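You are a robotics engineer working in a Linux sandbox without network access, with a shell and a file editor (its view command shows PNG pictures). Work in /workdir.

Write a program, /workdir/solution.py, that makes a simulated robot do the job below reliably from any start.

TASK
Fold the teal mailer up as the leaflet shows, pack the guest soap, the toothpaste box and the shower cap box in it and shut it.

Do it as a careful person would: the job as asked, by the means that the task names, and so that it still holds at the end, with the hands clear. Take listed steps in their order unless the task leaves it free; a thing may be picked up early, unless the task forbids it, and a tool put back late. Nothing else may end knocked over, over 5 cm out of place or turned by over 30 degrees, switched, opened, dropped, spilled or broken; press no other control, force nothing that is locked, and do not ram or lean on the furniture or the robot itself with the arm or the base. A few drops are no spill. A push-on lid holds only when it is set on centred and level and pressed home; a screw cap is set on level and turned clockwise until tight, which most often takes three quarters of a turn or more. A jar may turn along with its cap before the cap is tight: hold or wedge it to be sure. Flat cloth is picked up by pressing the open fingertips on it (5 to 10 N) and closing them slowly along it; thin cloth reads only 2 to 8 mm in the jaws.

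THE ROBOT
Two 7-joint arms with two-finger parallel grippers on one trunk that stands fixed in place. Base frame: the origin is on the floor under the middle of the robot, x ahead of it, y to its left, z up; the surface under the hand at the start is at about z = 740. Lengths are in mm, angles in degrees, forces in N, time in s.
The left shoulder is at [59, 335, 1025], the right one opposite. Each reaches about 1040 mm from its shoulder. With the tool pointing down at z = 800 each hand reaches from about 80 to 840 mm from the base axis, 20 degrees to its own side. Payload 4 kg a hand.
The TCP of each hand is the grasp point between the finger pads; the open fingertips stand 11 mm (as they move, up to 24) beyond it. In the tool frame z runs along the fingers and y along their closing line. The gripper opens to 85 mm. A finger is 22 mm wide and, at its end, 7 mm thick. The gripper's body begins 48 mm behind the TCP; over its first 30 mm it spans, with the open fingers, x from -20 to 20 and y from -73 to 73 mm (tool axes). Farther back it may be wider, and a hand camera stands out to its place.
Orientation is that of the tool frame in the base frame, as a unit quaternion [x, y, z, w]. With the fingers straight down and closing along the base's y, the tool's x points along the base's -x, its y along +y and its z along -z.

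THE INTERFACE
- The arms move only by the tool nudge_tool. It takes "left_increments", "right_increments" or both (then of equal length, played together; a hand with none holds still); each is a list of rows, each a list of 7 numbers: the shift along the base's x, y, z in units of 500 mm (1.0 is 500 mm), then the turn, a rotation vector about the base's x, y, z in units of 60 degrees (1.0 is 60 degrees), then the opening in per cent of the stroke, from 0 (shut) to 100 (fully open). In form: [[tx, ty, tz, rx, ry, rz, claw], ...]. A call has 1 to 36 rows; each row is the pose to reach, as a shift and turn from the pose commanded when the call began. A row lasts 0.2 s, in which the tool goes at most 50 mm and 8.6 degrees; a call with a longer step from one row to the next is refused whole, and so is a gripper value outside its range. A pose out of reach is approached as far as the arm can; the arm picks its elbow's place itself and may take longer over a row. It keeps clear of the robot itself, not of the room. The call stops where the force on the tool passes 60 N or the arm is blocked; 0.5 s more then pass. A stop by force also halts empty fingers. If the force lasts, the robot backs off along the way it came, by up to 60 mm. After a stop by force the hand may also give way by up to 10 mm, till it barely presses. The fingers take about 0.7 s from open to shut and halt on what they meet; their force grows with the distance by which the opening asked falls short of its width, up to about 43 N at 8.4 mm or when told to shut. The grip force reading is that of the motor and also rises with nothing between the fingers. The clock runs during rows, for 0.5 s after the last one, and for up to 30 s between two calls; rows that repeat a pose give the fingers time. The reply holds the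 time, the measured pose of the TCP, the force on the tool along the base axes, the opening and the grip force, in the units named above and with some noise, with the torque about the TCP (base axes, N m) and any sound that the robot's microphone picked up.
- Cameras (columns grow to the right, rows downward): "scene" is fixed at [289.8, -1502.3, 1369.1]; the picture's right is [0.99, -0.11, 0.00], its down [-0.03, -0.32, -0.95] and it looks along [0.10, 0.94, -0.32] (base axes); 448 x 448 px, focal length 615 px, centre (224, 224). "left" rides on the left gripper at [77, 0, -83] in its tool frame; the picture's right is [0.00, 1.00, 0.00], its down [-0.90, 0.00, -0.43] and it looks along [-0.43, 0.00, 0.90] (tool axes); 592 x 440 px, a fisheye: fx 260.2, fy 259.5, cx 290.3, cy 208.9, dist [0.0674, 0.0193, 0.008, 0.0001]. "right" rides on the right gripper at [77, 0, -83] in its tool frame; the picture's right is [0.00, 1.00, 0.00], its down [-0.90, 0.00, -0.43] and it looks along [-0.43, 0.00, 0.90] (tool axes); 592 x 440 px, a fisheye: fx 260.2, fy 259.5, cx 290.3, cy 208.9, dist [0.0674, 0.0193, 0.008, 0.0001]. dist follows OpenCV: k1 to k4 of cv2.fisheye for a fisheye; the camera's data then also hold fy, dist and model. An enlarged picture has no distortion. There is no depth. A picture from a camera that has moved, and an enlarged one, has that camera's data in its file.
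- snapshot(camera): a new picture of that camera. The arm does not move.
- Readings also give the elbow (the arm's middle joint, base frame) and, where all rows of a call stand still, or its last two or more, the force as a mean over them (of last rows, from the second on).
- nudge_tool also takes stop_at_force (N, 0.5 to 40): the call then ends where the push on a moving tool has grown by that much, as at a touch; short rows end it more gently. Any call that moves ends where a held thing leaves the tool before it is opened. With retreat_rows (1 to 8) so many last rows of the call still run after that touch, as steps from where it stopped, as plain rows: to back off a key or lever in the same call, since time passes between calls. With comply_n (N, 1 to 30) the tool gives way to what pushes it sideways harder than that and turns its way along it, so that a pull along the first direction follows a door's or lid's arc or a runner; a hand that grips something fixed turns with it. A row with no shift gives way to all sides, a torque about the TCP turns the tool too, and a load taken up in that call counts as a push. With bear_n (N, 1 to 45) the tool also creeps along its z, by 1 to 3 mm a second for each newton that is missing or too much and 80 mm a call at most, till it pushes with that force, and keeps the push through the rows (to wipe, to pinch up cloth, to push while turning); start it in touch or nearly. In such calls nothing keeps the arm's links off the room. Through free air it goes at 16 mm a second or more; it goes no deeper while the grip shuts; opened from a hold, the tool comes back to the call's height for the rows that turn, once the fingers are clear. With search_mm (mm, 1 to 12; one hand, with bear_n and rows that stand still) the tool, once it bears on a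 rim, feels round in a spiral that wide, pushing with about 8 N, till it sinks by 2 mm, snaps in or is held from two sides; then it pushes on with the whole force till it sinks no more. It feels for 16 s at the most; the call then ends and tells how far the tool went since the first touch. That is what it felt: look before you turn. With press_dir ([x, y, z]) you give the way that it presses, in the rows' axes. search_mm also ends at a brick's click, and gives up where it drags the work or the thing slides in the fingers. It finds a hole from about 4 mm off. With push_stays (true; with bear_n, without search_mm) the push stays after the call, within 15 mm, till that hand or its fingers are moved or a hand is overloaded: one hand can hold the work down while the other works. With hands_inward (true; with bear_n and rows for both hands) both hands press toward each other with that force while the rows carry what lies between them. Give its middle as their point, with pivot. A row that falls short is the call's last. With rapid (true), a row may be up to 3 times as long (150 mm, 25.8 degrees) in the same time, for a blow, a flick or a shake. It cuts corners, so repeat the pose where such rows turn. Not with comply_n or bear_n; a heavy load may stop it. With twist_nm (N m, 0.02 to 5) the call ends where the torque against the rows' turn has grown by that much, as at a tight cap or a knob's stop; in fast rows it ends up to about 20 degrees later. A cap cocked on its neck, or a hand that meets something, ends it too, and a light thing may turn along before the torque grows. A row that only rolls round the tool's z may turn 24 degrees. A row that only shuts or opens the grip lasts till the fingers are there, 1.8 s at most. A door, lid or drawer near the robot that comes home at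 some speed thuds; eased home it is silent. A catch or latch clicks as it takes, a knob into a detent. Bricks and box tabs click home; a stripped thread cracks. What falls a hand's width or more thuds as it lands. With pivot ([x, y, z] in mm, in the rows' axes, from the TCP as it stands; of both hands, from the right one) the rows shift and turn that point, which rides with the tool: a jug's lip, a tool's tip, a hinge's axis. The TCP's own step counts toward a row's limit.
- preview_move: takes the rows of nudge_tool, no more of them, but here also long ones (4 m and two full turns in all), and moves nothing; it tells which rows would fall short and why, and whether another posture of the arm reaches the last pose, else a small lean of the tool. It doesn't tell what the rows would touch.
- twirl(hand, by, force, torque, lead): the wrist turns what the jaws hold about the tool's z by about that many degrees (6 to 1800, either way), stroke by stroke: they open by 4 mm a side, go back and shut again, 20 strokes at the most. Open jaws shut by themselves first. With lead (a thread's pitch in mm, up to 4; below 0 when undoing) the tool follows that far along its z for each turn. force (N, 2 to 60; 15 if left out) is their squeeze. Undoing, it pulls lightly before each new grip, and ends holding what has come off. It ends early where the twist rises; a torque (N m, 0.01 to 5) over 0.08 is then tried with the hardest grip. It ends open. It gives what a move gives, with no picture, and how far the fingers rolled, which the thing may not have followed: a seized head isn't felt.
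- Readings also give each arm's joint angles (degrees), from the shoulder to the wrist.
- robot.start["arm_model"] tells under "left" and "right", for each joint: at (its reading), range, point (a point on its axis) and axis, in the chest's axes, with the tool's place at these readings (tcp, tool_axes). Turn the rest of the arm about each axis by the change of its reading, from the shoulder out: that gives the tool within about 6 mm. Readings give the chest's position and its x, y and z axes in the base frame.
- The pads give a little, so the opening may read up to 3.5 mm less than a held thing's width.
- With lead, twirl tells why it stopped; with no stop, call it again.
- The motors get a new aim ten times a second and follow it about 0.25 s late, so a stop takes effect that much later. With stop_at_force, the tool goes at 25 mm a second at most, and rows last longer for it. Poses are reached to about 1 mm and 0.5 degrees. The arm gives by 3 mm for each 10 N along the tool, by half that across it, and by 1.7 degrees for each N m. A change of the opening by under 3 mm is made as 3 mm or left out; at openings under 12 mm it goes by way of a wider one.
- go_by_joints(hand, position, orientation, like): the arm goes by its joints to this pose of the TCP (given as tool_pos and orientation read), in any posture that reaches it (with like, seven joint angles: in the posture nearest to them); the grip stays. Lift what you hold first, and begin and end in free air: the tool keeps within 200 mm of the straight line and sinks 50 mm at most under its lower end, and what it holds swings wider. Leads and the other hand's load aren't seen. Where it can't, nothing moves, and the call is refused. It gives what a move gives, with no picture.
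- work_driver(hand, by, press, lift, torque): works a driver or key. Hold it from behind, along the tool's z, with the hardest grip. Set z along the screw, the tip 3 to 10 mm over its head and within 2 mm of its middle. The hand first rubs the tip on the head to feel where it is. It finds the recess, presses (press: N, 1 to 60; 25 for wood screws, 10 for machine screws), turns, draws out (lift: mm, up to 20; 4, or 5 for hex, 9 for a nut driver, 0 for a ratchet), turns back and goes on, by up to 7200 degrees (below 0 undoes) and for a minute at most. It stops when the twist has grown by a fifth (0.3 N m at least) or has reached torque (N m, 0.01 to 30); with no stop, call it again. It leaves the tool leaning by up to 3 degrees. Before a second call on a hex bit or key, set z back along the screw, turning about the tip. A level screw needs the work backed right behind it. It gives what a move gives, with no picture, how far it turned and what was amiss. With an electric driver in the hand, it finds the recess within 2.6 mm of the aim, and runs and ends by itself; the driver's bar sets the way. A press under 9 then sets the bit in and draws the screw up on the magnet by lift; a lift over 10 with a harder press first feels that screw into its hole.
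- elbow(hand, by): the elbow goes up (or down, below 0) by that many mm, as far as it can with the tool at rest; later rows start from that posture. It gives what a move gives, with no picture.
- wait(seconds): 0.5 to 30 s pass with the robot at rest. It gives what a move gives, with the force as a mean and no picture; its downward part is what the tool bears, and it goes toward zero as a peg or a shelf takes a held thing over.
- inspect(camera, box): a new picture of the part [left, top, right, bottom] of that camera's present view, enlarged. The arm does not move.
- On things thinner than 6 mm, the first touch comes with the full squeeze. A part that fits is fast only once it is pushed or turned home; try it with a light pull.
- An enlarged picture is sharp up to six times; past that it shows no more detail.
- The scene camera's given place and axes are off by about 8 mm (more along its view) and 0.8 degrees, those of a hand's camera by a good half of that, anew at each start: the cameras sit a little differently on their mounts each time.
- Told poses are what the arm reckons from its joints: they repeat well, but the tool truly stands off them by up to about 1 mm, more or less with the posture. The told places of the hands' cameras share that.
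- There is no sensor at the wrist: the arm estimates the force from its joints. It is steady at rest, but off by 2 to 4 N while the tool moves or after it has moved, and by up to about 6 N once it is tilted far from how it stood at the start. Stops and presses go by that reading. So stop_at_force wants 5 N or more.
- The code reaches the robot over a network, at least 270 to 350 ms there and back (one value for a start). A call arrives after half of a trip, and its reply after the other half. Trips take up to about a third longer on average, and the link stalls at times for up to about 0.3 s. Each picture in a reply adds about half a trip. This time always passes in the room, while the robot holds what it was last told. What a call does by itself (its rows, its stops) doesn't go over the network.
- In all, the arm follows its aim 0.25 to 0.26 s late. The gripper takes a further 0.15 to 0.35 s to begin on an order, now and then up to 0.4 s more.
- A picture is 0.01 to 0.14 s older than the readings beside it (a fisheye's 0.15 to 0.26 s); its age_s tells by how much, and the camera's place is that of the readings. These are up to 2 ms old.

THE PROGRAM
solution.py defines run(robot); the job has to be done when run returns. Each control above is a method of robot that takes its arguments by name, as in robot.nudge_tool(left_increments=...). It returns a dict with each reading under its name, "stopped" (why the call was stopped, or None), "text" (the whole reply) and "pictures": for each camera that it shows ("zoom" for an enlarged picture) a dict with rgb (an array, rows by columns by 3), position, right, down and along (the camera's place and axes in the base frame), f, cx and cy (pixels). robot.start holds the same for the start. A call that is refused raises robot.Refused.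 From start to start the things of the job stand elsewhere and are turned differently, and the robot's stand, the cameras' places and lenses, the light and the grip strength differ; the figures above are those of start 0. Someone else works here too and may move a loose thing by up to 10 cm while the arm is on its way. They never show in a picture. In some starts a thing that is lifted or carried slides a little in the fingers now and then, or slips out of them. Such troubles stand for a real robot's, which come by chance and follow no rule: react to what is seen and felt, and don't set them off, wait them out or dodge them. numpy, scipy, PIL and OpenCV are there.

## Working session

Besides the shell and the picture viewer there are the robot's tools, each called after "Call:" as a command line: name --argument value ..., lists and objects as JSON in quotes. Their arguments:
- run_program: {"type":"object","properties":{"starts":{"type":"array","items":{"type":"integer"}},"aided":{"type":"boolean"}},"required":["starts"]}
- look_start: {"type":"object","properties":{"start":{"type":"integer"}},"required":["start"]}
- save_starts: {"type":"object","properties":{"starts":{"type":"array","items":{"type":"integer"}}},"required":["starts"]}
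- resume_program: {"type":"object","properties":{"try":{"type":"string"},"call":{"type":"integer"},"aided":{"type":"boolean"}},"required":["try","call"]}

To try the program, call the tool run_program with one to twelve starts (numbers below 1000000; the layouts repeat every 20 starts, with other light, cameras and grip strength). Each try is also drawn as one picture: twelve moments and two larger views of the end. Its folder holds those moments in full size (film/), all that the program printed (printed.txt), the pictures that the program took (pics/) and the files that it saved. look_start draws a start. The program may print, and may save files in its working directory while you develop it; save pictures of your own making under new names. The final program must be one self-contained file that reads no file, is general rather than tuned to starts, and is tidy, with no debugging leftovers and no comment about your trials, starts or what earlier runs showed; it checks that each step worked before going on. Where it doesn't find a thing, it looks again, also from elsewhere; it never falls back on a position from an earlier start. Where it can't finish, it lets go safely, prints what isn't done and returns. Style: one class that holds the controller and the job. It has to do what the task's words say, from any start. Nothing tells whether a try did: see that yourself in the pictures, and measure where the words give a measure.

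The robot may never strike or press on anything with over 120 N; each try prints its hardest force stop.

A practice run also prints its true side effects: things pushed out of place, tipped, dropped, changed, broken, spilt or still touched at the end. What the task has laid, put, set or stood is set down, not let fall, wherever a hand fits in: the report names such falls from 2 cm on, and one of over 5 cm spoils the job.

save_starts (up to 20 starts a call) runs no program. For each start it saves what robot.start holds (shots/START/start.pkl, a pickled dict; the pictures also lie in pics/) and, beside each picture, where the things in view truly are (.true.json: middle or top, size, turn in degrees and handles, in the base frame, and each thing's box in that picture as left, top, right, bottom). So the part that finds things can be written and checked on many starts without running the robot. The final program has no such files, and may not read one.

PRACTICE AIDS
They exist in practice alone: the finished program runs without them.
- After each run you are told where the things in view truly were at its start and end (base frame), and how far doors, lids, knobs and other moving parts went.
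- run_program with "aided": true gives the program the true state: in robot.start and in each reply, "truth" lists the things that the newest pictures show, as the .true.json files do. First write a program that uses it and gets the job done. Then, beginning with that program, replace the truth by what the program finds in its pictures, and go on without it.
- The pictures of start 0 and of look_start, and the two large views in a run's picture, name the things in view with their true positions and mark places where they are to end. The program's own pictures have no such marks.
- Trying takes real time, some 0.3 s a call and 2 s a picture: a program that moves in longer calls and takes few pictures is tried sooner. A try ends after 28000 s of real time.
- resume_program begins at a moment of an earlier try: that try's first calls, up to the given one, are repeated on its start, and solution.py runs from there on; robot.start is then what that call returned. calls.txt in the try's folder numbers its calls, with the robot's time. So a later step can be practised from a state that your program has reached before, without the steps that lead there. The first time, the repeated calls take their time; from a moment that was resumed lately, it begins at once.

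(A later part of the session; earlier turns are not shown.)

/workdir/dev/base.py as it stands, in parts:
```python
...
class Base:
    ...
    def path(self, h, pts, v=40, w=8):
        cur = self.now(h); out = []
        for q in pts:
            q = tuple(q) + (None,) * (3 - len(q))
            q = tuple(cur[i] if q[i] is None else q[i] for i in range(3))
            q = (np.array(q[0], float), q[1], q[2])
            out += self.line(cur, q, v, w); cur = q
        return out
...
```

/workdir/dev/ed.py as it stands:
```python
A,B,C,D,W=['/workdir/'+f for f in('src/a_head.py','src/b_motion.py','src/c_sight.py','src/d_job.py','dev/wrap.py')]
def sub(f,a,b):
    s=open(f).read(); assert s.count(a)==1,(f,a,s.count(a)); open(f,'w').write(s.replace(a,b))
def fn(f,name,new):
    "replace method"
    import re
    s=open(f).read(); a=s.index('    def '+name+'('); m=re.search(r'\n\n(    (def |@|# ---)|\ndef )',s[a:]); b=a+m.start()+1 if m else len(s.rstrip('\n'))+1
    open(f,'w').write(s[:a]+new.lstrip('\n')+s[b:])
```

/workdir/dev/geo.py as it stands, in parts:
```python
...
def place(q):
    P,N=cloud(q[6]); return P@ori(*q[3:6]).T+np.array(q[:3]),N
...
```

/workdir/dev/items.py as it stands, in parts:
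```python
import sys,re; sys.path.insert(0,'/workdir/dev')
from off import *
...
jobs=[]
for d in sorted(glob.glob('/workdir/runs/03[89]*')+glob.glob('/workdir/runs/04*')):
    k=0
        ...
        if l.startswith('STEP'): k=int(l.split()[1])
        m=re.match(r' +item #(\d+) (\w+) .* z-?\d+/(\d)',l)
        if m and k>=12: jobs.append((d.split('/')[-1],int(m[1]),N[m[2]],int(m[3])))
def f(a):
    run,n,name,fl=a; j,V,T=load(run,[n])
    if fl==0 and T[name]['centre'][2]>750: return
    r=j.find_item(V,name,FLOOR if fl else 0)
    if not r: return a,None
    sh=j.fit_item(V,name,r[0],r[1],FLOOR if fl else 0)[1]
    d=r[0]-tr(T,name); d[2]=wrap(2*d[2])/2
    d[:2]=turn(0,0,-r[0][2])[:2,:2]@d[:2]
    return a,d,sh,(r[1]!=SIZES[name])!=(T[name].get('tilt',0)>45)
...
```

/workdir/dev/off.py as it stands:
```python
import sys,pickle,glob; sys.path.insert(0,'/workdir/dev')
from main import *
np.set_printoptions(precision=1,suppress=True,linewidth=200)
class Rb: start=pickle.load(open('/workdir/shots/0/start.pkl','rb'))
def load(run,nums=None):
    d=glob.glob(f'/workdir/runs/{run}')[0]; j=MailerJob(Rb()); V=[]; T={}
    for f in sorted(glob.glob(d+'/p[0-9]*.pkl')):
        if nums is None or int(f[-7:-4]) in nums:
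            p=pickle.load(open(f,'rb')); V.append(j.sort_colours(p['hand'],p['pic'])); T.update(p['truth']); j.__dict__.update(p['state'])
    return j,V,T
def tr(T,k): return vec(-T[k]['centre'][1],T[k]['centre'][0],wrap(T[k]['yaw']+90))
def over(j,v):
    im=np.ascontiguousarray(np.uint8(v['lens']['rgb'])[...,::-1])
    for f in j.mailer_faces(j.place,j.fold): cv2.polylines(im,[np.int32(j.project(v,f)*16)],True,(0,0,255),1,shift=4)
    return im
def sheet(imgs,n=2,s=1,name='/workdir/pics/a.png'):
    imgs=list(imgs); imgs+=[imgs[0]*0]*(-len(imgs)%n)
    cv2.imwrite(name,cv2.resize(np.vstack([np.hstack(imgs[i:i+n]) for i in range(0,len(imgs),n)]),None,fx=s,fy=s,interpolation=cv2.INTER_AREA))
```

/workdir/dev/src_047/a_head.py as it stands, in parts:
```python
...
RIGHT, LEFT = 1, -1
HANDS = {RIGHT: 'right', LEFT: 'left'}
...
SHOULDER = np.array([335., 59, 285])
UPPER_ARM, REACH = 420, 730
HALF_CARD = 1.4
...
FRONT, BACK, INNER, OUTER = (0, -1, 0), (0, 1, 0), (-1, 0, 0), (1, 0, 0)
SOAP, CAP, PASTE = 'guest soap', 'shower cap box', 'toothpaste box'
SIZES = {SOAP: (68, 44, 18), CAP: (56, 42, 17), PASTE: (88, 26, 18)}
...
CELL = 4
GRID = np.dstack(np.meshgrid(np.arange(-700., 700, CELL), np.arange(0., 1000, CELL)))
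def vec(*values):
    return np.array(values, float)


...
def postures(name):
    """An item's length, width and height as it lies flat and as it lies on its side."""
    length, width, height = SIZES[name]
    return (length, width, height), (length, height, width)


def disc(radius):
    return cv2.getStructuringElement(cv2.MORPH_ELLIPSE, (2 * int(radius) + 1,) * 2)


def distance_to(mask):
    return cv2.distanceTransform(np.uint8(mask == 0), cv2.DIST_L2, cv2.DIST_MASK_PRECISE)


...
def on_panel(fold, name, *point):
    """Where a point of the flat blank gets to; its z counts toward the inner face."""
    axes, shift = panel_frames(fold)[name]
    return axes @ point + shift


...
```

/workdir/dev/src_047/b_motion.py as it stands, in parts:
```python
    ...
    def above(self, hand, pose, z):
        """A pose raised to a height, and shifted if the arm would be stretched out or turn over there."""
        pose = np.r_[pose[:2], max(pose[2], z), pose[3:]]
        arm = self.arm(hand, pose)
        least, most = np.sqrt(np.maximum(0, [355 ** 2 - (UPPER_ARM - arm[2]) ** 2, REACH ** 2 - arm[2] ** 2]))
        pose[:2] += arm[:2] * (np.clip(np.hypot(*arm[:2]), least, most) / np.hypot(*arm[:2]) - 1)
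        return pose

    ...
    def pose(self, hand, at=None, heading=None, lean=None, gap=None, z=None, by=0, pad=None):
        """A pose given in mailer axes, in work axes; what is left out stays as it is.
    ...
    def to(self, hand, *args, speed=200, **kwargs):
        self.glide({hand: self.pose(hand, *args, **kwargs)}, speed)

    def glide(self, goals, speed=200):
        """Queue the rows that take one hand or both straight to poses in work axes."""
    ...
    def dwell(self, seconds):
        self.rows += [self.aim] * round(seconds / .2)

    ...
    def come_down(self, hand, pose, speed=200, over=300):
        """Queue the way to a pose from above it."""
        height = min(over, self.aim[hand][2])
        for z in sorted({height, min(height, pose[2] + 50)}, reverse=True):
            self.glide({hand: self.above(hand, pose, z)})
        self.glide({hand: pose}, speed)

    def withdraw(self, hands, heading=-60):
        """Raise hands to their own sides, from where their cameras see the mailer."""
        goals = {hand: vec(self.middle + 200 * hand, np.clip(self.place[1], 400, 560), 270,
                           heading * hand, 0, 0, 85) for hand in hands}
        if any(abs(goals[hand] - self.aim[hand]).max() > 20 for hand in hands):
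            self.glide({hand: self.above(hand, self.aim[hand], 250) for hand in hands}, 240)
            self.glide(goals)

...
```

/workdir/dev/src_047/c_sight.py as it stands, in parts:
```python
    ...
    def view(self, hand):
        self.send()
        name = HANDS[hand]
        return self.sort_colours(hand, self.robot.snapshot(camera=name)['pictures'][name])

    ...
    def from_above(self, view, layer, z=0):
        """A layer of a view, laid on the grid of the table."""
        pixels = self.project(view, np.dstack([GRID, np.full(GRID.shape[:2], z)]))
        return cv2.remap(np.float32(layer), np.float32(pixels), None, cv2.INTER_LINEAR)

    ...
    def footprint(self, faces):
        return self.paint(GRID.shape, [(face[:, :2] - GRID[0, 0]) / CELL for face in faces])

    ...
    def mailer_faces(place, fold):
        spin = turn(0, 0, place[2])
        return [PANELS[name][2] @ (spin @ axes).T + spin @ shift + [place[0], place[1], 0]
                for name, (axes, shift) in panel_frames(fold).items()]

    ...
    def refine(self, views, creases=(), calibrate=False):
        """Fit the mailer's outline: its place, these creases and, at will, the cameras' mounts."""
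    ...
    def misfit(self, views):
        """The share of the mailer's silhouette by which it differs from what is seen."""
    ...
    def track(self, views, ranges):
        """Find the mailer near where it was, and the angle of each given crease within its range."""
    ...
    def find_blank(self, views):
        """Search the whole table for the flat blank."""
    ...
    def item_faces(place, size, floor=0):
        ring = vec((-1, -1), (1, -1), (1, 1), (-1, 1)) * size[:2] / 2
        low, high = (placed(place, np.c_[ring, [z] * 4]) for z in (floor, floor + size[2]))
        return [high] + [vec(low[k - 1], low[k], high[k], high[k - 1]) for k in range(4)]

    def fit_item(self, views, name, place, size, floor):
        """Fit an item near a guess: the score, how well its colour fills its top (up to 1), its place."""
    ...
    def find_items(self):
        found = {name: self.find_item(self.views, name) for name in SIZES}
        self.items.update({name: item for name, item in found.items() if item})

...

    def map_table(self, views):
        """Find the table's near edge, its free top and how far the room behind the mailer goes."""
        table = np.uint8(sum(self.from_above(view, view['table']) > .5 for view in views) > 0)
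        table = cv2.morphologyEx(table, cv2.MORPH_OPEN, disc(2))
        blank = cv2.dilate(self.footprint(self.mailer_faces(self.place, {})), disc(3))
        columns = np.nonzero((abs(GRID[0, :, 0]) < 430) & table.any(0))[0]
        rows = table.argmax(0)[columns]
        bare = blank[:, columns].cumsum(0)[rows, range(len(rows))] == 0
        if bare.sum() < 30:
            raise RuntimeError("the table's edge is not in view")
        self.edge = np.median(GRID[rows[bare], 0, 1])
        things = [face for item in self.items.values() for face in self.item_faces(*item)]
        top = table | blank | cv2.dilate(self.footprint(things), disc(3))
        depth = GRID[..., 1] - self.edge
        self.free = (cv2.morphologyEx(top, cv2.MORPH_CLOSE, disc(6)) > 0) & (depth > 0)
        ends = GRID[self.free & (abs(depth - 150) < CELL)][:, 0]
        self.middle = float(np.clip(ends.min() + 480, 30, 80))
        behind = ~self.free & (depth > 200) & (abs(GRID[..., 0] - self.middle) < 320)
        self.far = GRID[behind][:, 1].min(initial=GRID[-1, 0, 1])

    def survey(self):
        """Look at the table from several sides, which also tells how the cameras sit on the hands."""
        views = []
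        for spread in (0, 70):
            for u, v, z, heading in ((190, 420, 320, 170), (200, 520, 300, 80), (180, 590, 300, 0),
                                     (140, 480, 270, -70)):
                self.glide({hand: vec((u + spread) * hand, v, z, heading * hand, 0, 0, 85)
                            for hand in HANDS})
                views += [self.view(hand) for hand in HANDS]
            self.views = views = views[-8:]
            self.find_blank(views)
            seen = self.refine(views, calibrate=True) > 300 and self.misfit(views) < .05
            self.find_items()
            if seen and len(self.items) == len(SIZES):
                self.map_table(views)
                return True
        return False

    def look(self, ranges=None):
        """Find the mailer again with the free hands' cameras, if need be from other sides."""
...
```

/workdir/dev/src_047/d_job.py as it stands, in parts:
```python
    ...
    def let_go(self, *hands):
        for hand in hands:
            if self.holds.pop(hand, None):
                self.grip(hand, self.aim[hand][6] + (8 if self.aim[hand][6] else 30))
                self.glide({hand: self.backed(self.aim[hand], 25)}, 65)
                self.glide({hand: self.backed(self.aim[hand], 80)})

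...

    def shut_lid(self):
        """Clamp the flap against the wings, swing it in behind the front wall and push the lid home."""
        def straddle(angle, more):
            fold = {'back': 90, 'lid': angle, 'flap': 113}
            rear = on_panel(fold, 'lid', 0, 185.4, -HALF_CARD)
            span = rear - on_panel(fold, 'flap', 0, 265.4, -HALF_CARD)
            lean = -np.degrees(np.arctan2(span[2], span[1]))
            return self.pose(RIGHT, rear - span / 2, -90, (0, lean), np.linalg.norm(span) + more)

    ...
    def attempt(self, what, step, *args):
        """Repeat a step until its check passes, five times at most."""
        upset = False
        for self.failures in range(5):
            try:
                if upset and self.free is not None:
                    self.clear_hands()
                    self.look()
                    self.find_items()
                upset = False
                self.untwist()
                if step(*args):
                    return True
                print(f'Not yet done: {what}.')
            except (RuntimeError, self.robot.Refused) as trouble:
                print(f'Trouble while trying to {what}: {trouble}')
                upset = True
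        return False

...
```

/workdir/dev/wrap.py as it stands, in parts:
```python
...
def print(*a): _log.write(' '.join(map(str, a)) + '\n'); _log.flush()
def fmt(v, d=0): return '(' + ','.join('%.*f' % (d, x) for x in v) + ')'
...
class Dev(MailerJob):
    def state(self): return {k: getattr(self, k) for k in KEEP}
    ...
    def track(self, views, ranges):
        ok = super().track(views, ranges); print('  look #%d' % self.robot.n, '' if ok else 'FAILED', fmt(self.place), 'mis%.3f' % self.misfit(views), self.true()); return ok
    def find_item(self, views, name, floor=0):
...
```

View /workdir/pics/a.png

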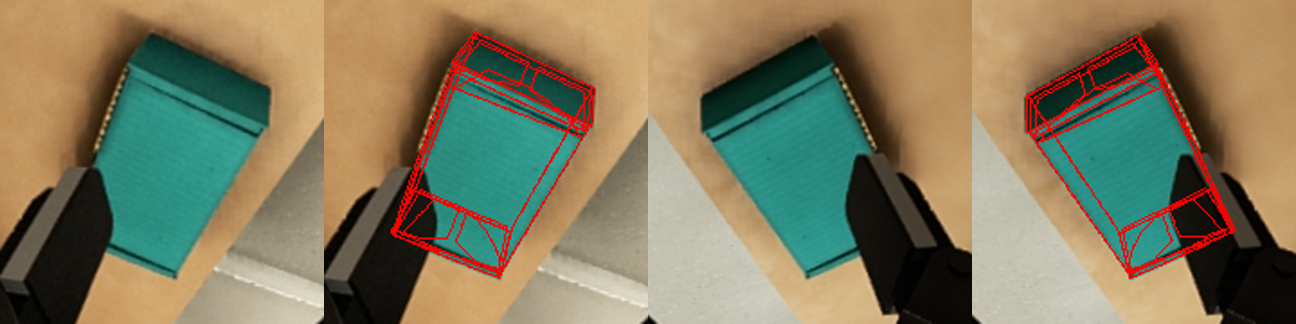

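```bash
cd /workdir && cat > /tmp/e.py <<'E'
import sys; sys.path.insert(0,'/workdir/dev')
from ed import *
fn(B,'withdraw','''
    def withdraw(self, hands, heading=-60, nearer=0):
        """Raise hands to their own sides, from where their cameras see the mailer."""
        goals = {hand: vec(self.middle + 200 * hand, np.clip(self.place[1], 400, 560) - nearer, 270,
                           heading * hand, 0, 0, 85) for hand in hands}
        if any(abs(goals[hand] - self.aim[hand]).max() > 20 for hand in hands):
            eased = {hand: vec(*self.aim[hand][:5], min(self.aim[hand][5], 10), self.aim[hand][6]) for hand in hands}
            self.glide({hand: self.above(hand, eased[hand], 250) for hand in hands}, 240)
            self.glide(goals)
''')
fn(D,'shut_lid','''
    def tuck_flap(self):
        """Clamp the flap against the wings and swing it in behind the front wall."""
        def straddle(angle, more):
            fold = {'back': 90, 'lid': angle, 'flap': 113}
            rear = on_panel(fold, 'lid', 0, 185.4, -HALF_CARD)
            span = rear - on_panel(fold, 'flap', 0, 265.4, -HALF_CARD)
            lean = -np.degrees(np.arctan2(span[2], span[1]))
            return self.pose(RIGHT, rear - span / 2, -90, (0, lean), np.linalg.norm(span) + more)

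        start = self.fold['lid']
        self.come_down(RIGHT, straddle(start, 10) + (0, 0, 30, 0, 0, 0, 0))
        self.glide({RIGHT: straddle(start, 10)}, 50)
        self.glide({RIGHT: straddle(start, -4)})
        self.dwell(1)
        #> clamp
        for angle in np.linspace(start, 64, 9)[1:]:
            self.glide({RIGHT: straddle(angle, -4)}, 50)
        self.dwell(.4)
        #> swung
        self.glide({RIGHT: self.on_lid(65)}, 60)
        self.dwell(1)
        #> opened

    def on_lid(self, angle):
        """The right hand's pose with its rear finger on the lid."""
        at = on_panel({'back': 90, 'lid': angle}, 'lid', 0, 185.4, -HALF_CARD)
        return self.pose(RIGHT, at, -90, (0, np.interp(angle, (65, 68, 75, 85), (-34, -15, -5, 0))), 58, pad=BACK)

    def shut_lid(self):
        """Tuck the flap in and push the lid home. Seen from behind, a lid that stands ajar shows best."""
        self.let_go(*HANDS)
        self.look({'lid': (0, 90), 'flap': (50, 110)})
        if self.fold['lid'] < 65:
            self.tuck_flap()
        else:
            self.come_down(RIGHT, self.on_lid(68) + (0, 0, 20, 0, 0, 0, 0))
        for angle in (68, 75, 85, 90, 93, 96):
            self.glide({RIGHT: self.on_lid(angle)}, 60)
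        self.dwell(2)
        #> home
        self.to(RIGHT, by=(0, 0, 60), speed=60)
        self.dwell(2)
        self.fold.update(lid=90, flap=90)
        self.look({'lid': (0, 90)})
        self.withdraw(HANDS, -100, 170)
        self.views += [self.view(hand) for hand in HANDS]
        return self.track(self.views, {'lid': (0, 90), 'flap': (50, 90)}) and min(
            self.fold['lid'] - 85, self.fold['flap'] - 80) > 0
''')
sub(W,"ok = super().track(views, ranges); print('  look #%d' % self.robot.n, '' if ok else 'FAILED', fmt(self.place),","ok = super().track(views, ranges); print('  look #%d' % self.robot.n, '' if ok else 'FAILED', fmt(self.place), fmt((self.fold['lid'], self.fold['flap']), 1) if self.fold['lid'] > 30 else '',")
E
python3 /tmp/e.py && dev/mk
```

```text
(no output)
```

Call:
run_program --starts '[11,12,15,18]' --aided true

```text
start 11: the program ran to its end; ended at 637 s after 194 calls; force stops 0; side effects: none; picture: runs/048_start11/film.png
truly, at the start (base frame, mm): teal mailer middle [598.0, 11.0, 741.0], turned -147.0 degrees; guest soap middle [452.0, 350.0, 749.0], turned -111.0 degrees; teal mailer inside top [600.0, 8.0, 743.0], turned -147.0 degrees; toothpaste box middle [529.0, -385.0, 749.0], turned 50.0 degrees; shower cap box middle [541.0, 230.0, 748.0], turned -4.0 degrees; teal mailer front wall middle [551.0, 83.0, 741.0], turned to 0.0 degrees (shut 90.0, open 0.0); teal mailer left front ear middle [651.0, 147.0, 741.0], turned to -0.0 degrees (shut 90.0, open 0.0); teal mailer right back ear middle [545.0, -125.0, 741.0], turned to 0.0 degrees (shut 90.0, open 0.0); teal mailer right lid wing middle [600.0, -192.0, 741.0], turned to 0.0 degrees (shut 90.0, open 0.0); teal mailer right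 inner wall middle [432.0, -99.0, 741.0], turned to 0.0 degrees (shut 90.0, open 0.0); teal mailer right front ear middle [452.0, 16.0, 741.0], turned to -0.0 degrees (shut 90.0, open 0.0); teal mailer right wall top middle [461.0, -80.0, 741.0], turned to 0.0 degrees (shut 90.0, open 0.0); teal mailer right outer wall middle [490.0, -61.0, 741.0], turned to -0.0 degrees (shut 90.0, open 0.0); teal mailer left outer wall middle [707.0, 83.0, 741.0], turned to -0.0 degrees (shut 90.0, open 0.0); teal mailer lid middle [692.0, -131.0, 741.0], turned to -0.0 degrees (shut 90.0, open 0.0); teal mailer left wall top middle [736.0, 102.0, 741.0], turned to 0.0 degrees (shut 90.0, open 0.0)
truly, at the end (base frame, mm): teal mailer right wall top middle [474.0, 68.0, 804.0], turned to 91.0 degrees (shut 90.0, open 0.0); teal mailer left wall top middle [483.0, -122.0, 804.0], turned to 92.0 degrees (shut 90.0, open 0.0); teal mailer right outer wall middle [474.0, 71.0, 773.0], turned to 89.6 degrees (shut 90.0, open 0.0); teal mailer right lid wing middle [474.0, 57.0, 779.0], turned to 97.8 degrees (shut 90.0, open 0.0); teal mailer left outer wall middle [483.0, -125.0, 773.0], turned to 89.6 degrees (shut 90.0, open 0.0); teal mailer right inner wall middle [475.0, 64.0, 773.0], turned to 88.3 degrees (shut 90.0, open 0.0); teal mailer left lid wing middle [482.0, -111.0, 779.0], turned to 97.7 degrees (shut 90.0, open 0.0); teal mailer left inner wall middle [483.0, -118.0, 773.0], turned to 87.3 degrees (shut 90.0, open 0.0); teal mailer lid middle [479.0, -27.0, 802.0], turned to 91.2 degrees (shut 90.0, open 0.0); teal mailer front wall middle [534.0, -24.0, 773.0], turned to 89.2 degrees (shut 90.0, open 0.0); teal mailer back wall middle [425.0, -30.0, 773.0], turned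 to 91.2 degrees (shut 90.0, open 0.0)
truly, parts that move: teal mailer front wall turns from 90 (shut) to 0 (open) degrees: 0 at the start, -4.1 to 146.2 on the way, 89.2 at the end; teal mailer left front ear turns from 90 (shut) to 0 (open) degrees: -0 at the start, -26.7 to 92.5 on the way, 89.5 at the end; teal mailer right back ear turns from 90 (shut) to 0 (open) degrees: 0 at the start, -1 to 160.9 on the way, 89.5 at the end; teal mailer right lid wing turns from 90 (shut) to 0 (open) degrees: 0 at the start, 0 to 171.4 on the way, 97.8 at the end; teal mailer right inner wall turns from 90 (shut) to 0 (open) degrees: 0 at the start, 0 to 109.3 on the way, 88.3 at the end; teal mailer right front ear turns from 90 (shut) to 0 (open) degrees: -0 at the start, -26.7 to 91.1 on the way, 89.5 at the end; teal mailer right wall top turns from 90 (shut) to 0 (open) degrees: 0 at the start, 0 to 96.2 on the way, 91 at the end; teal mailer right outer wall turns from 90 (shut) to 0 (open) degrees: -0 at the start, -0 to 89.9 on the way, 89.6 at the end

start 12: the program ran to its end; ended at 689 s after 212 calls; force stops 0; side effects: none; picture: runs/048_start12/film.png
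truly, at the start (base frame, mm): teal mailer middle [484.0, -108.0, 741.0], turned 28.0 degrees; guest soap middle [560.0, 329.0, 749.0], turned -79.0 degrees; teal mailer inside top [482.0, -104.0, 743.0], turned 28.0 degrees; toothpaste box middle [477.0, -316.0, 749.0], turned 21.0 degrees; shower cap box middle [542.0, 199.0, 748.0], turned 92.0 degrees; teal mailer front wall middle [524.0, -184.0, 741.0], turned to 0.0 degrees (shut 90.0, open 0.0); teal mailer left front ear middle [418.0, -238.0, 741.0], turned to -0.0 degrees (shut 90.0, open 0.0); teal mailer right front ear middle [629.0, -127.0, 741.0], turned to -0.0 degrees (shut 90.0, open 0.0); teal mailer left outer wall middle [369.0, -169.0, 741.0], turned to -0.0 degrees (shut 90.0, open 0.0); teal mailer right outer wall middle [599.0, -47.0, 741.0], turned to -0.0 degrees (shut 90.0, open 0.0); teal mailer left wall top middle [338.0, -185.0, 741.0], turned to 0.0 degrees (shut 90.0, open 0.0); teal mailer tuck flap middle [367.0, 114.0, 741.0], turned to -0.0 degrees (shut 90.0, open 0.0); teal mailer right lid wing middle [502.0, 94.0, 741.0], turned to 0.0 degrees (shut 90.0, open 0.0); teal mailer back wall middle [444.0, -32.0, 741.0], turned to -0.0 degrees (shut 90.0, open 0.0); teal mailer right wall top middle [630.0, -31.0, 741.0], turned to 0.0 degrees (shut 90.0, open 0.0); teal mailer left inner wall middle [308.0, -201.0, 741.0], turned to 0.0 degrees (shut 90.0, open 0.0)
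truly, at the end (base frame, mm): teal mailer right wall top middle [468.0, 68.0, 804.0], turned to 92.7 degrees (shut 90.0, open 0.0); teal mailer left wall top middle [467.0, -123.0, 804.0], turned to 91.9 degrees (shut 90.0, open 0.0); teal mailer right outer wall middle [468.0, 71.0, 773.0], turned to 89.6 degrees (shut 90.0, open 0.0); teal mailer right lid wing middle [466.0, 56.0, 779.0], turned to 98.4 degrees (shut 90.0, open 0.0); teal mailer left outer wall middle [467.0, -126.0, 773.0], turned to 89.6 degrees (shut 90.0, open 0.0); teal mailer left lid wing middle [466.0, -111.0, 779.0], turned to 98.2 degrees (shut 90.0, open 0.0); teal mailer right inner wall middle [468.0, 64.0, 773.0], turned to 86.6 degrees (shut 90.0, open 0.0); teal mailer left inner wall middle [467.0, -119.0, 773.0], turned to 87.4 degrees (shut 90.0, open 0.0); teal mailer lid middle [467.0, -28.0, 802.0], turned to 91.3 degrees (shut 90.0, open 0.0); teal mailer back wall middle [413.0, -27.0, 773.0], turned to 91.2 degrees (shut 90.0, open 0.0); teal mailer front wall middle [522.0, -28.0, 773.0], turned to 89.2 degrees (shut 90.0, open 0.0)
truly, parts that move: teal mailer front wall turns from 90 (shut) to 0 (open) degrees: 0 at the start, -3.7 to 144.1 on the way, 89.2 at the end; teal mailer left front ear turns from 90 (shut) to 0 (open) degrees: -0 at the start, -20.9 to 91.2 on the way, 89.5 at the end; teal mailer right front ear turns from 90 (shut) to 0 (open) degrees: -0 at the start, -20.9 to 92.5 on the way, 89.5 at the end; teal mailer left outer wall turns from 90 (shut) to 0 (open) degrees: -0 at the start, -0 to 90.4 on the way, 89.6 at the end; teal mailer right outer wall turns from 90 (shut) to 0 (open) degrees: -0 at the start, -0 to 90.5 on the way, 89.6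 at the end; teal mailer left wall top turns from 90 (shut) to 0 (open) degrees: 0 at the start, -0.3 to 99.5 on the way, 91.9 at the end; teal mailer tuck flap turns from 90 (shut) to 0 (open) degrees: -0 at the start, -0 to 131.4 on the way, 88.3 at the end; teal mailer right lid wing turns from 90 (shut) to 0 (open) degrees: 0 at the start, 0 to 169.2 on the way, 98.4 at the end

start 15: the program ran to its end; ended at 441 s after 189 calls; force stops 0; side effects: none; picture: runs/048_start15/film.png
truly, at the start (base frame, mm): teal mailer middle [524.0, -64.0, 741.0], turned -150.0 degrees; guest soap middle [372.0, 279.0, 749.0], turned -42.0 degrees; teal mailer inside top [526.0, -68.0, 743.0], turned -150.0 degrees; toothpaste box middle [339.0, -334.0, 749.0], turned -1.0 degrees; shower cap box middle [460.0, 372.0, 748.0], turned 84.0 degrees; teal mailer right back ear middle [464.0, -197.0, 741.0], turned to 0.0 degrees (shut 90.0, open 0.0); teal mailer right lid wing middle [515.0, -267.0, 741.0], turned to 0.0 degrees (shut 90.0, open 0.0); teal mailer back wall middle [567.0, -139.0, 741.0], turned to -0.0 degrees (shut 90.0, open 0.0); teal mailer lid middle [610.0, -211.0, 741.0], turned to -0.0 degrees (shut 90.0, open 0.0); teal mailer right outer wall middle [412.0, -130.0, 741.0], turned to -0.0 degrees (shut 90.0, open 0.0); teal mailer right wall top middle [381.0, -148.0, 741.0], turned to 0.0 degrees (shut 90.0, open 0.0); teal mailer right inner wall middle [352.0, -165.0, 741.0], turned to 0.0 degrees (shut 90.0, open 0.0); teal mailer tuck flap middle [651.0, -281.0, 741.0], turned to -0.0 degrees (shut 90.0, open 0.0); teal mailer right front ear middle [378.0, -51.0, 741.0], turned to -0.0 degrees (shut 90.0, open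 0.0); teal mailer left front ear middle [584.0, 69.0, 741.0], turned to -0.0 degrees (shut 90.0, open 0.0); teal mailer left lid wing middle [705.0, -156.0, 741.0], turned to 0.0 degrees (shut 90.0, open 0.0)
truly, at the end (base frame, mm): teal mailer middle [524.0, -64.0, 741.0], turned -150.0 degrees; guest soap middle [560.0, 352.0, 749.0], turned 0.0 degrees; teal mailer inside top [526.0, -68.0, 743.0], turned -150.0 degrees; toothpaste box middle [339.0, -334.0, 749.0], turned -1.0 degrees; shower cap box middle [460.0, 372.0, 748.0], turned 84.0 degrees; teal mailer right lid wing middle [515.0, -267.0, 741.0], turned to 0.0 degrees (shut 90.0, open 0.0); teal mailer right back ear middle [464.0, -197.0, 741.0], turned to 0.0 degrees (shut 90.0, open 0.0); teal mailer lid middle [610.0, -211.0, 741.0], turned to -0.0 degrees (shut 90.0, open 0.0); teal mailer back wall middle [567.0, -139.0, 741.0], turned to -0.0 degrees (shut 90.0, open 0.0); teal mailer left front ear middle [584.0, 69.0, 741.0], turned to -0.0 degrees (shut 90.0, open 0.0); teal mailer tuck flap middle [651.0, -281.0, 741.0], turned to -0.0 degrees (shut 90.0, open 0.0); teal mailer right outer wall middle [412.0, -130.0, 741.0], turned to -0.0 degrees (shut 90.0, open 0.0); teal mailer right wall top middle [381.0, -148.0, 741.0], turned to 0.0 degrees (shut 90.0, open 0.0); teal mailer front wall middle [480.0, 10.0, 741.0], turned to 0.0 degrees (shut 90.0, open 0.0); teal mailer right inner wall middle [352.0, -165.0, 741.0], turned to 0.0 degrees (shut 90.0, open 0.0); teal mailer left lid wing middle [705.0, -156.0, 741.0], turned to 0.0 degrees (shut 90.0, open 0.0)
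truly, parts that move: teal mailer right back ear turns from 90 (shut) to 0 (open) degrees: 0 at the start, 0 to 0 on the way, 0 at the end; teal mailer right lid wing turns from 90 (shut) to 0 (open) degrees: 0 at the start, 0 to 0 on the way, 0 at the end; teal mailer back wall turns from 90 (shut) to 0 (open) degrees: -0 at the start, -0 to -0 on the way, -0 at the end; teal mailer lid turns from 90 (shut) to 0 (open) degrees: -0 at the start, -0 to -0 on the way, -0 at the end; teal mailer right outer wall turns from 90 (shut) to 0 (open) degrees: -0 at the start, -0 to -0 on the way, -0 at the end; teal mailer right wall top turns from 90 (shut) to 0 (open) degrees: 0 at the start, 0 to 0 on the way, 0 at the end; teal mailer right inner wall turns from 90 (shut) to 0 (open) degrees: 0 at the start, 0 to 0 on the way, 0 at the end; teal mailer tuck flap turns from 90 (shut) to 0 (open) degrees: -0 at the start, -0 to -0 on the way, -0 at the end

start 18: the program ran to its end; ended at 673 s after 202 calls; force stops 0; side effects: none; picture: runs/048_start18/film.png
truly, at the start (base frame, mm): teal mailer middle [459.0, -61.0, 741.0], turned 165.0 degrees; guest soap middle [427.0, 230.0, 749.0], turned 73.0 degrees; teal mailer inside top [458.0, -65.0, 743.0], turned 165.0 degrees; toothpaste box middle [302.0, -388.0, 749.0], turned 5.0 degrees; shower cap box middle [516.0, 204.0, 748.0], turned 35.0 degrees; teal mailer left lid wing middle [522.0, -254.0, 741.0], turned to 0.0 degrees (shut 90.0, open 0.0); teal mailer left back ear middle [552.0, -173.0, 741.0], turned to 0.0 degrees (shut 90.0, open 0.0); teal mailer back wall middle [437.0, -144.0, 741.0], turned to -0.0 degrees (shut 90.0, open 0.0); teal mailer lid middle [415.0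, -226.0, 741.0], turned to -0.0 degrees (shut 90.0, open 0.0); teal mailer left outer wall middle [585.0, -94.0, 741.0], turned to -0.0 degrees (shut 90.0, open 0.0); teal mailer tuck flap middle [394.0, -304.0, 741.0], turned to -0.0 degrees (shut 90.0, open 0.0); teal mailer left wall top middle [618.0, -103.0, 741.0], turned to 0.0 degrees (shut 90.0, open 0.0); teal mailer left inner wall middle [651.0, -112.0, 741.0], turned to 0.0 degrees (shut 90.0, open 0.0); teal mailer right lid wing middle [309.0, -198.0, 741.0], turned to 0.0 degrees (shut 90.0, open 0.0); teal mailer right back ear middle [322.0, -112.0, 741.0], turned to 0.0 degrees (shut 90.0, open 0.0); teal mailer left front ear middle [596.0, -10.0, 741.0], turned to -0.0 degrees (shut 90.0, open 0.0)
truly, at the end (base frame, mm): teal mailer right wall top middle [468.0, 68.0, 804.0], turned to 91.9 degrees (shut 90.0, open 0.0); teal mailer left wall top middle [476.0, -122.0, 804.0], turned to 91.7 degrees (shut 90.0, open 0.0); teal mailer right outer wall middle [468.0, 72.0, 773.0], turned to 89.6 degrees (shut 90.0, open 0.0); teal mailer right lid wing middle [468.0, 56.0, 779.0], turned to 99.6 degrees (shut 90.0, open 0.0); teal mailer left outer wall middle [476.0, -125.0, 773.0], turned to 89.6 degrees (shut 90.0, open 0.0); teal mailer right inner wall middle [468.0, 65.0, 773.0], turned to 87.5 degrees (shut 90.0, open 0.0); teal mailer left lid wing middle [474.0, -111.0, 779.0], turned to 98.1 degrees (shut 90.0, open 0.0); teal mailer left inner wall middle [475.0, -118.0, 773.0], turned to 87.6 degrees (shut 90.0, open 0.0); teal mailer lid middle [472.0, -27.0, 802.0], turned to 91.3 degrees (shut 90.0, open 0.0); teal mailer front wall middle [527.0, -25.0, 773.0], turned to 89.2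 degrees (shut 90.0, open 0.0); teal mailer back wall middle [418.0, -29.0, 773.0], turned to 91.2 degrees (shut 90.0, open 0.0); mailer leaflet middle [839.0, -120.0, 873.0], turned -90.0 degrees
truly, parts that move: teal mailer left lid wing turns from 90 (shut) to 0 (open) degrees: 0 at the start, 0 to 167.9 on the way, 98.1 at the end; teal mailer left back ear turns from 90 (shut) to 0 (open) degrees: 0 at the start, -3.1 to 160.1 on the way, 89.5 at the end; teal mailer back wall turns from 90 (shut) to 0 (open) degrees: -0 at the start, -0.6 to 91.2 on the way, 91.2 at the end; teal mailer lid turns from 90 (shut) to 0 (open) degrees: -0 at the start, -0.1 to 91.3 on the way, 91.3 at the end; teal mailer left outer wall turns from 90 (shut) to 0 (open) degrees: -0 at the start, -0 to 90 on the way, 89.6 at the end; teal mailer tuck flap turns from 90 (shut) to 0 (open) degrees: -0 at the start, -0 to 132.9 on the way, 88.3 at the end; teal mailer left wall top turns from 90 (shut) to 0 (open) degrees: 0 at the start, -0.3 to 92.9 on the way, 91.7 at the end; teal mailer left inner wall turns from 90 (shut) to 0 (open) degrees: 0 at the start, 0 to 109.3 on the way, 87.6 at the end
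```

```bash
cd /workdir; sed -i 's/|ON SIDE//' dev/sm; dev/sm 048; for s in 11 12 15 18; do dev/lg $s 18 18 | grep -v "^==\|^STEP\|^END\|^The" | cut -c1-90; done
```

```text
== runs/048_start11
18: The mailer is packed and shut.
18: END #194 t=637 real=801 04:27:45
== runs/048_start12
18: The mailer is packed and shut.
18: END #212 t=688 real=866 04:28:50
== runs/048_start15
1: make room for folding: the toothpaste box does not lie still
1: make room for folding: the toothpaste box does not lie still
1: make room for folding: the toothpaste box does not lie still
1: make room for folding: the toothpaste box does not lie still
1: make room for folding: the toothpaste box does not lie still
1: Not done: make room for folding, lift the lid off the table, raise the back wall, turn the blank round, raise the front wall, f
1: END #189 t=440 real=285 04:19:09
== runs/048_start18
18: The mailer is packed and shut.
18: END #202 t=673 real=871 04:28:55
 look #183 (28,468,182) err(-0.2,0.3,0.3) flap=77/77 w+=98/97 w-=98/97
 look #188 (27,480,183) (84.7,90.0) err(-0.1,1.1,-0.2) w+=98/97 w-=98/97
 look #191 (27,480,183) (88.3,90.0) err(-0.4,1.1,-0.1) w+=98/97 w-=98/97
 reset r (44,-4,21,115,2,69,-124) -> (-12,-3,-31) dt5 
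 reset l (62,0,30,112,0,68,-132) -> (87,-1,54) dt4 
 look #201 (29,465,180) err(1.9,0.6,-0.3) flap=75/76 w+=98/97 w-=98/97
 look #206 (30,468,180) (89.5,90.0) err(1.5,0.6,-0.5) w+=98/97 w-=98/97
 look #209 (30,467,180) (89.2,90.0) err(2.0,0.4,-0.5) w+=98/97 w-=98/97
 reset r (40,-5,16,116,1,69,-124) -> (-13,-5,-32) dt4 
 reset l (62,-2,28,113,1,68,-135) -> (39,-1,5) dt4 
 look #191 (29,471,182) err(1.5,1.0,0.1) flap=76/76 w+=100/97 w-=98/97
 look #196 (27,473,182) (93.2,90.0) err(0.5,1.0,0.4) w+=100/97 w-=98/97
 look #199 (27,473,183) (89.6,90.0) err(0.1,1.2,0.5) w+=100/97 w-=98/97
 reset r (33,-5,10,116,1,68,-124) -> (-6,-4,-26) dt4 
 reset l (42,0,10,112,0,68,-133) -> (42,0,10) dt3 
```

```bash
cd /workdir; dev/lg 15 0 1 22 | cut -c1-120; cat > /tmp/a.py <<'E'
import sys,re; sys.path.insert(0,'dev')
from off import *
ns=[int(x) for x in re.findall(r'item #(\d+) toothpaste',open('runs/048_start15/log.txt').read())][1:4]
ims=[];ms=[]
for n in ns:
    j,V,T=load('048_start15',[n]); v=V[0]
    ims.append(np.uint8(v['lens']['rgb'])[...,::-1]); ms.append(np.dstack([np.uint8(v['votes'][PASTE]*127+127)]*3))
sheet(ims+ms,3,.65)
E
python3 /tmp/a.py
```

```text
== runs/048_start15 04:35
STEP 0 find the mailer and the items #0 t=0 real=0
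 reset r (-18,32,-56,83,26,79,142) -> (11,22,-5) dt3 
 reset l (-13,30,-52,76,23,84,143) -> (7,23,-16) dt3 
 item #14 soap (-282,375,48) err(-3.0,3.0,0.0) z0/0
 item #14 cap (-375,462,174) err(-3.0,2.5,0.0) z-1/0
 item #14 toothpaste (336,336,90) err(2.0,-3.0,1.0) z0/0
 survey True (64,525,-60) err(0.1,0.9,0.1) mis0.021 edge 272.0 far 744.0 mid 30.0 cpu2
STEP 1 make room for folding #14 t=20 real=18
 item #16 soap (-280,375,48) err(-1.0,2.5,0.0) z0/0
 item #18 soap (-280,375,47) err(-1.0,3.0,-0.8) z0/0
 item #24 soap (-352,562,91) err(0.0,2.0,0.8) z0/0
 item #26 toothpaste (335,338,88) err(1.0,-1.0,-0.5) z0/0
 item #28 toothpaste None
 item #32 toothpaste (336,338,90) err(1.5,-0.5,1.0) z0/0
 item #35 toothpaste None
 item #39 toothpaste (335,338,88) err(1.0,-0.5,-0.5) z0/0
 item #42 toothpaste None
 item #46 toothpaste (335,339,88) err(1.0,0.0,-0.5) z0/0
 item #49 toothpaste None
 item #53 toothpaste (336,339,90) err(2.0,0.0,1.0) z0/0
Trouble while trying to make room for folding: the toothpaste box does not lie still
 look #57 (64,525,-60) mis0.023 err(-0.1,0.9,0.0)
```

View /workdir/pics/a.png

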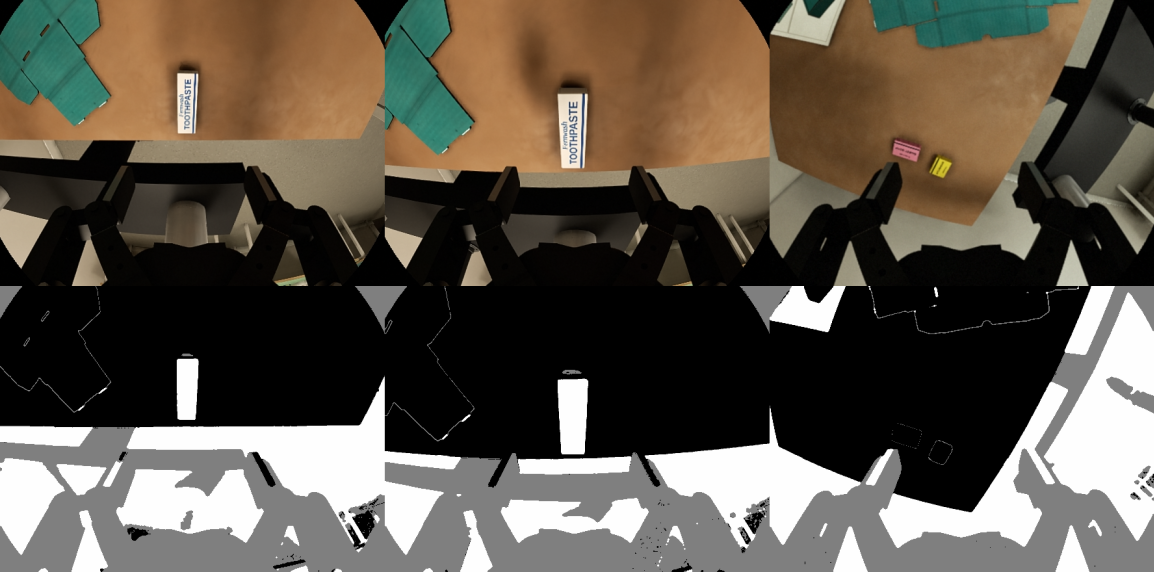

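```bash
cd /workdir && cat > /tmp/e.py <<'E'
import sys; sys.path.insert(0,'/workdir/dev')
from ed import *
fn(C,'find_item','''
    def patches(self, name, votes):
        """Where an item may lie: the patches of its colour and about its size, and its last place."""
        mask = np.uint8((votes > .3) & (GRID[..., 1] > self.edge + 20))
        mask = cv2.morphologyEx(cv2.morphologyEx(mask, cv2.MORPH_CLOSE, disc(1)), cv2.MORPH_OPEN, disc(1))
        count, labels, stats, _ = cv2.connectedComponentsWithStats(mask)
        for label in range(1, count):
            if .3 < stats[label, cv2.CC_STAT_AREA] * CELL ** 2 / np.prod(SIZES[name][:2]) < 2.8:
                yield labels == label
        if name in self.items:
            yield self.footprint(self.item_faces(*self.items[name])) > 0

    def find_item(self, views, name, floor=0):
        """An item's place and its size as it lies, or None if these views don't show it."""
        votes = sum(self.from_above(view, view['votes'][name], floor + SIZES[name][2]) for view in views)
        shaded = cv2.dilate(self.footprint(self.mailer_faces(self.place, {})[:1]), disc(5))
        found, best = None, .4
        for patch in self.patches(name, votes):
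            apart = (votes < .1 * shaded)[abs(distance_to(patch) - 5) < 2.5].mean()
            middle, sides, angle = cv2.minAreaRect(np.float32(GRID[patch]))
            on_table = distance_to(self.free)[patch].min() < 8
            if apart < .6 or not on_table or np.hypot(*np.abs(middle) - SHOULDER[:2]) > REACH + 30:
                continue
            guess, fits = vec(*middle, angle + 90 * (sides[0] < sides[1])), []
            for size, trust in zip(postures(name), (1, .92)):
                score, share, place = self.fit_item(views, name, guess, size, floor)
                fits.append((score * trust, share * apart, place, size))
            _, share, place, size = max(fits, key=lambda fit: fit[0])
            if share > best:
                found, best = (place, size), share
        return found
''')
sub(C,'''            self.find_items()
            if seen and len(self.items) == len(SIZES):
                self.map_table(views)
                return True
''','''            self.map_table()
            self.find_items()
            if seen and len(self.items) == len(SIZES):
                self.map_table()
                return True
''')
sub(C,"def map_table(self, views):","def map_table(self):")
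sub(C,"view['table']) > .5 for view in views)","view['table']) > .5 for view in self.views)")
sub(D,"self.withdraw(HANDS, -100, 170)","self.withdraw(HANDS, -120, 110)")
sub(D,"if upset and self.free is not None:","if upset and step != self.survey:")
E
python3 /tmp/e.py && dev/mk && cat > dev/surveys.py <<'E'
import sys,re; sys.path.insert(0,'/workdir/dev')
from off import *
from multiprocessing import Pool
cv2.setNumThreads(1)
def f(d):
    ns=[int(x[-7:-4]) for x in sorted(glob.glob(d+'/p[0-9]*.pkl'))[:8]]
    if not ns or ns[0]>5: return
    j,V,T=load(d.split('/')[-1],ns); j.views=V; j.find_blank(V); n=j.refine(V,calibrate=True); m=j.misfit(V); j.map_table(); j.find_items(); j.map_table()
    e=[np.hypot(*(j.items[k][0]-tr(T,k))[:2]) if k in j.items else 999 for k in SIZES]
    return '%s n%d mis%.3f it%.0f e%.0f f%.0f'%(d[-11:].replace('start',''),n,m,max(e),j.edge,j.far)
print(' | '.join(r for r in Pool(4).map(f,sorted(glob.glob('/workdir/runs/03[89]*')+glob.glob('/workdir/runs/04*'))) if r))
E
python3 dev/surveys.py; sed -i 's/(\\w+) .\* z-?\\d+\/(\\d)/(\\w+) (?:.* z-?\\d+\/(\\d)|None)/; s/if m and k>=12: jobs/if m and k>=1 and "#"+m[1]+" " not in seen: jobs/; s/int(m\[3\])/int(m[3] or 0)/; s/^    k=0$/    k=0; seen=""/; s/^        m=re.match/        if "look #" in l: seen=l\n        m=re.match/' dev/items.py; cat >> dev/items.py <<'E'
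print([(r[0][:2],r[1]) for r in R if r[1] is not None and abs(r[1]).max()>7])
E
python3 dev/items.py | cut -c1-900
```

```text
/038_1 n1784 mis0.002 it4 e368 f900 | 038_12 n1791 mis0.001 it3 e268 f804 | 038_17 n1674 mis0.001 it5 e320 f812 | 038_19 n1843 mis0.000 it2 e216 f716 | /040_1 n1771 mis0.002 it4 e368 f900 | /040_2 n1725 mis0.001 it2 e320 f840 | /040_3 n1779 mis0.001 it2 e368 f864 | /040_4 n1616 mis0.012 it2 e368 f904 | /041_0 n1476 mis0.001 it2 e268 f720 | /041_5 n1723 mis0.001 it4 e320 f784 | /041_7 n1736 mis0.004 it3 e320 f744 | /041_8 n1652 mis0.001 it2 e216 f704 | 047_10 n1539 mis0.001 it2 e268 f700 | 047_11 n1781 mis0.001 it6 e368 f916 | 047_14 n1799 mis0.002 it3 e320 f776 | /047_9 n1881 mis0.000 it7 e212 f752 | 048_11 n1777 mis0.001 it5 e368 f916 | 048_12 n1794 mis0.000 it3 e268 f808 | 048_15 n1826 mis0.021 it398 e272 f744 | 048_18 n1813 mis0.001 it4 e216 f748multiprocessing.pool.RemoteTraceback: 
"""
Traceback (most recent call last):
  File "/workdir/dev/items.py", line 18, in f
    r=j.find_item(V,name,FLOOR if fl else 0)
  File "/workdir/dev/main.py", line 525, in find_item
    on_table = distance_to(self.free)[patch].min() < 8
               ~~~~~~~~~~~^^^^^^^^^^^
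  File "/workdir/dev/main.py", line 76, in distance_to
    return cv2.distanceTransform(np.uint8(mask == 0), cv2.DIST_L2, cv2.DIST_MASK_PRECISE)
           ~~~~~~~~~~~~~~~~~~~~~^^^^^^^^^^^^^^^^^^^^^^^^^^^^^^^^^^^^^^^^^^^^^^^^^^^^^^^^^
cv2.error: OpenCV(4.12.0) :-1: error: (-5:Bad argument) in function 'distanceTransform'
> Overload resolution failed:
>  - src is not a numpy array, neither a scalar
>  - Expected Ptr<cv::UMat> for argument 'src'

"""

The above exception was the direct cause of the following exception:

Traceback (most recent call last):
  File "/workdir/dev/items.py", line 24, in <module>
    R=[r for r in Pool(4).map(f,jobs) if r]
                  ~~~~~~~~~~~^^^^^^^^
cv2.error: OpenCV(4.12.0) :-1: error: (-5:Bad argument) in function 'distanceTransform'
> Overload resolution failed:
>  - src is not a numpy array, neither a scalar
>  - Expected Ptr<cv::UMat> for argument 'src'
```

```bash
cd /workdir && python3 - <<'E'
s=open('dev/off.py').read()
s=s.replace("    return j,V,T\n","    st=sorted(glob.glob(d+'/state[1-9]*.pkl'))\n    if st: j.free=pickle.load(open(st[0],'rb'))[1]['free']\n    return j,V,T\n")
open('dev/off.py','w').write(s)
E
cat > /tmp/a.py <<'E'
import sys,re; sys.path.insert(0,'dev')
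from off import *
d='runs/048_start15'
ns=[int(x[-7:-4]) for x in sorted(glob.glob(d+'/p[0-9]*.pkl'))[:8]]
j,V,T=load(d[5:],ns); j.views=V; j.find_blank(V); j.refine(V,calibrate=True); j.map_table()
name=PASTE
votes = sum(j.from_above(view, view['votes'][name], 18) for view in V)
for patch in j.patches(name,votes):
    apart = (votes < 0)[abs(distance_to(patch) - 5) < 2.5].mean()
    middle, sides, angle = cv2.minAreaRect(np.float32(GRID[patch]))
    print(np.round(middle),np.round(sides),round(apart,2),distance_to(j.free)[patch].min(),[round(j.fit_item(V,name,vec(*middle, angle + 90 * (sides[0] < sides[1])),s,0)[1],2) for s in postures(name)])
j.find_items(); print(j.items)
g=lambda x: np.dstack([np.uint8(x)[::-1]]*3)
sheet([g(np.clip(votes*25+127,0,255)),g(j.free*255)],2,1.4)
E
python3 /tmp/a.py
```

```text
[334. 340.] [88. 28.] 0.87 0.0 [0.99, 0.96]
[694. 360.] [128.   4.] 0.87 0.0 [1.0, 1.0]
[545. 720.] [66. 21.] 0.85 0.0 [0.81, 0.91]
{'guest soap': (array([-282.,  375.,   48.]), (68, 44, 18)), 'shower cap box': (array([-375. ,  462.5,  174. ]), (56, 42, 17)), 'toothpaste box': (array([731.5, 360.5,  90. ]), (88, 26, 18))}
```

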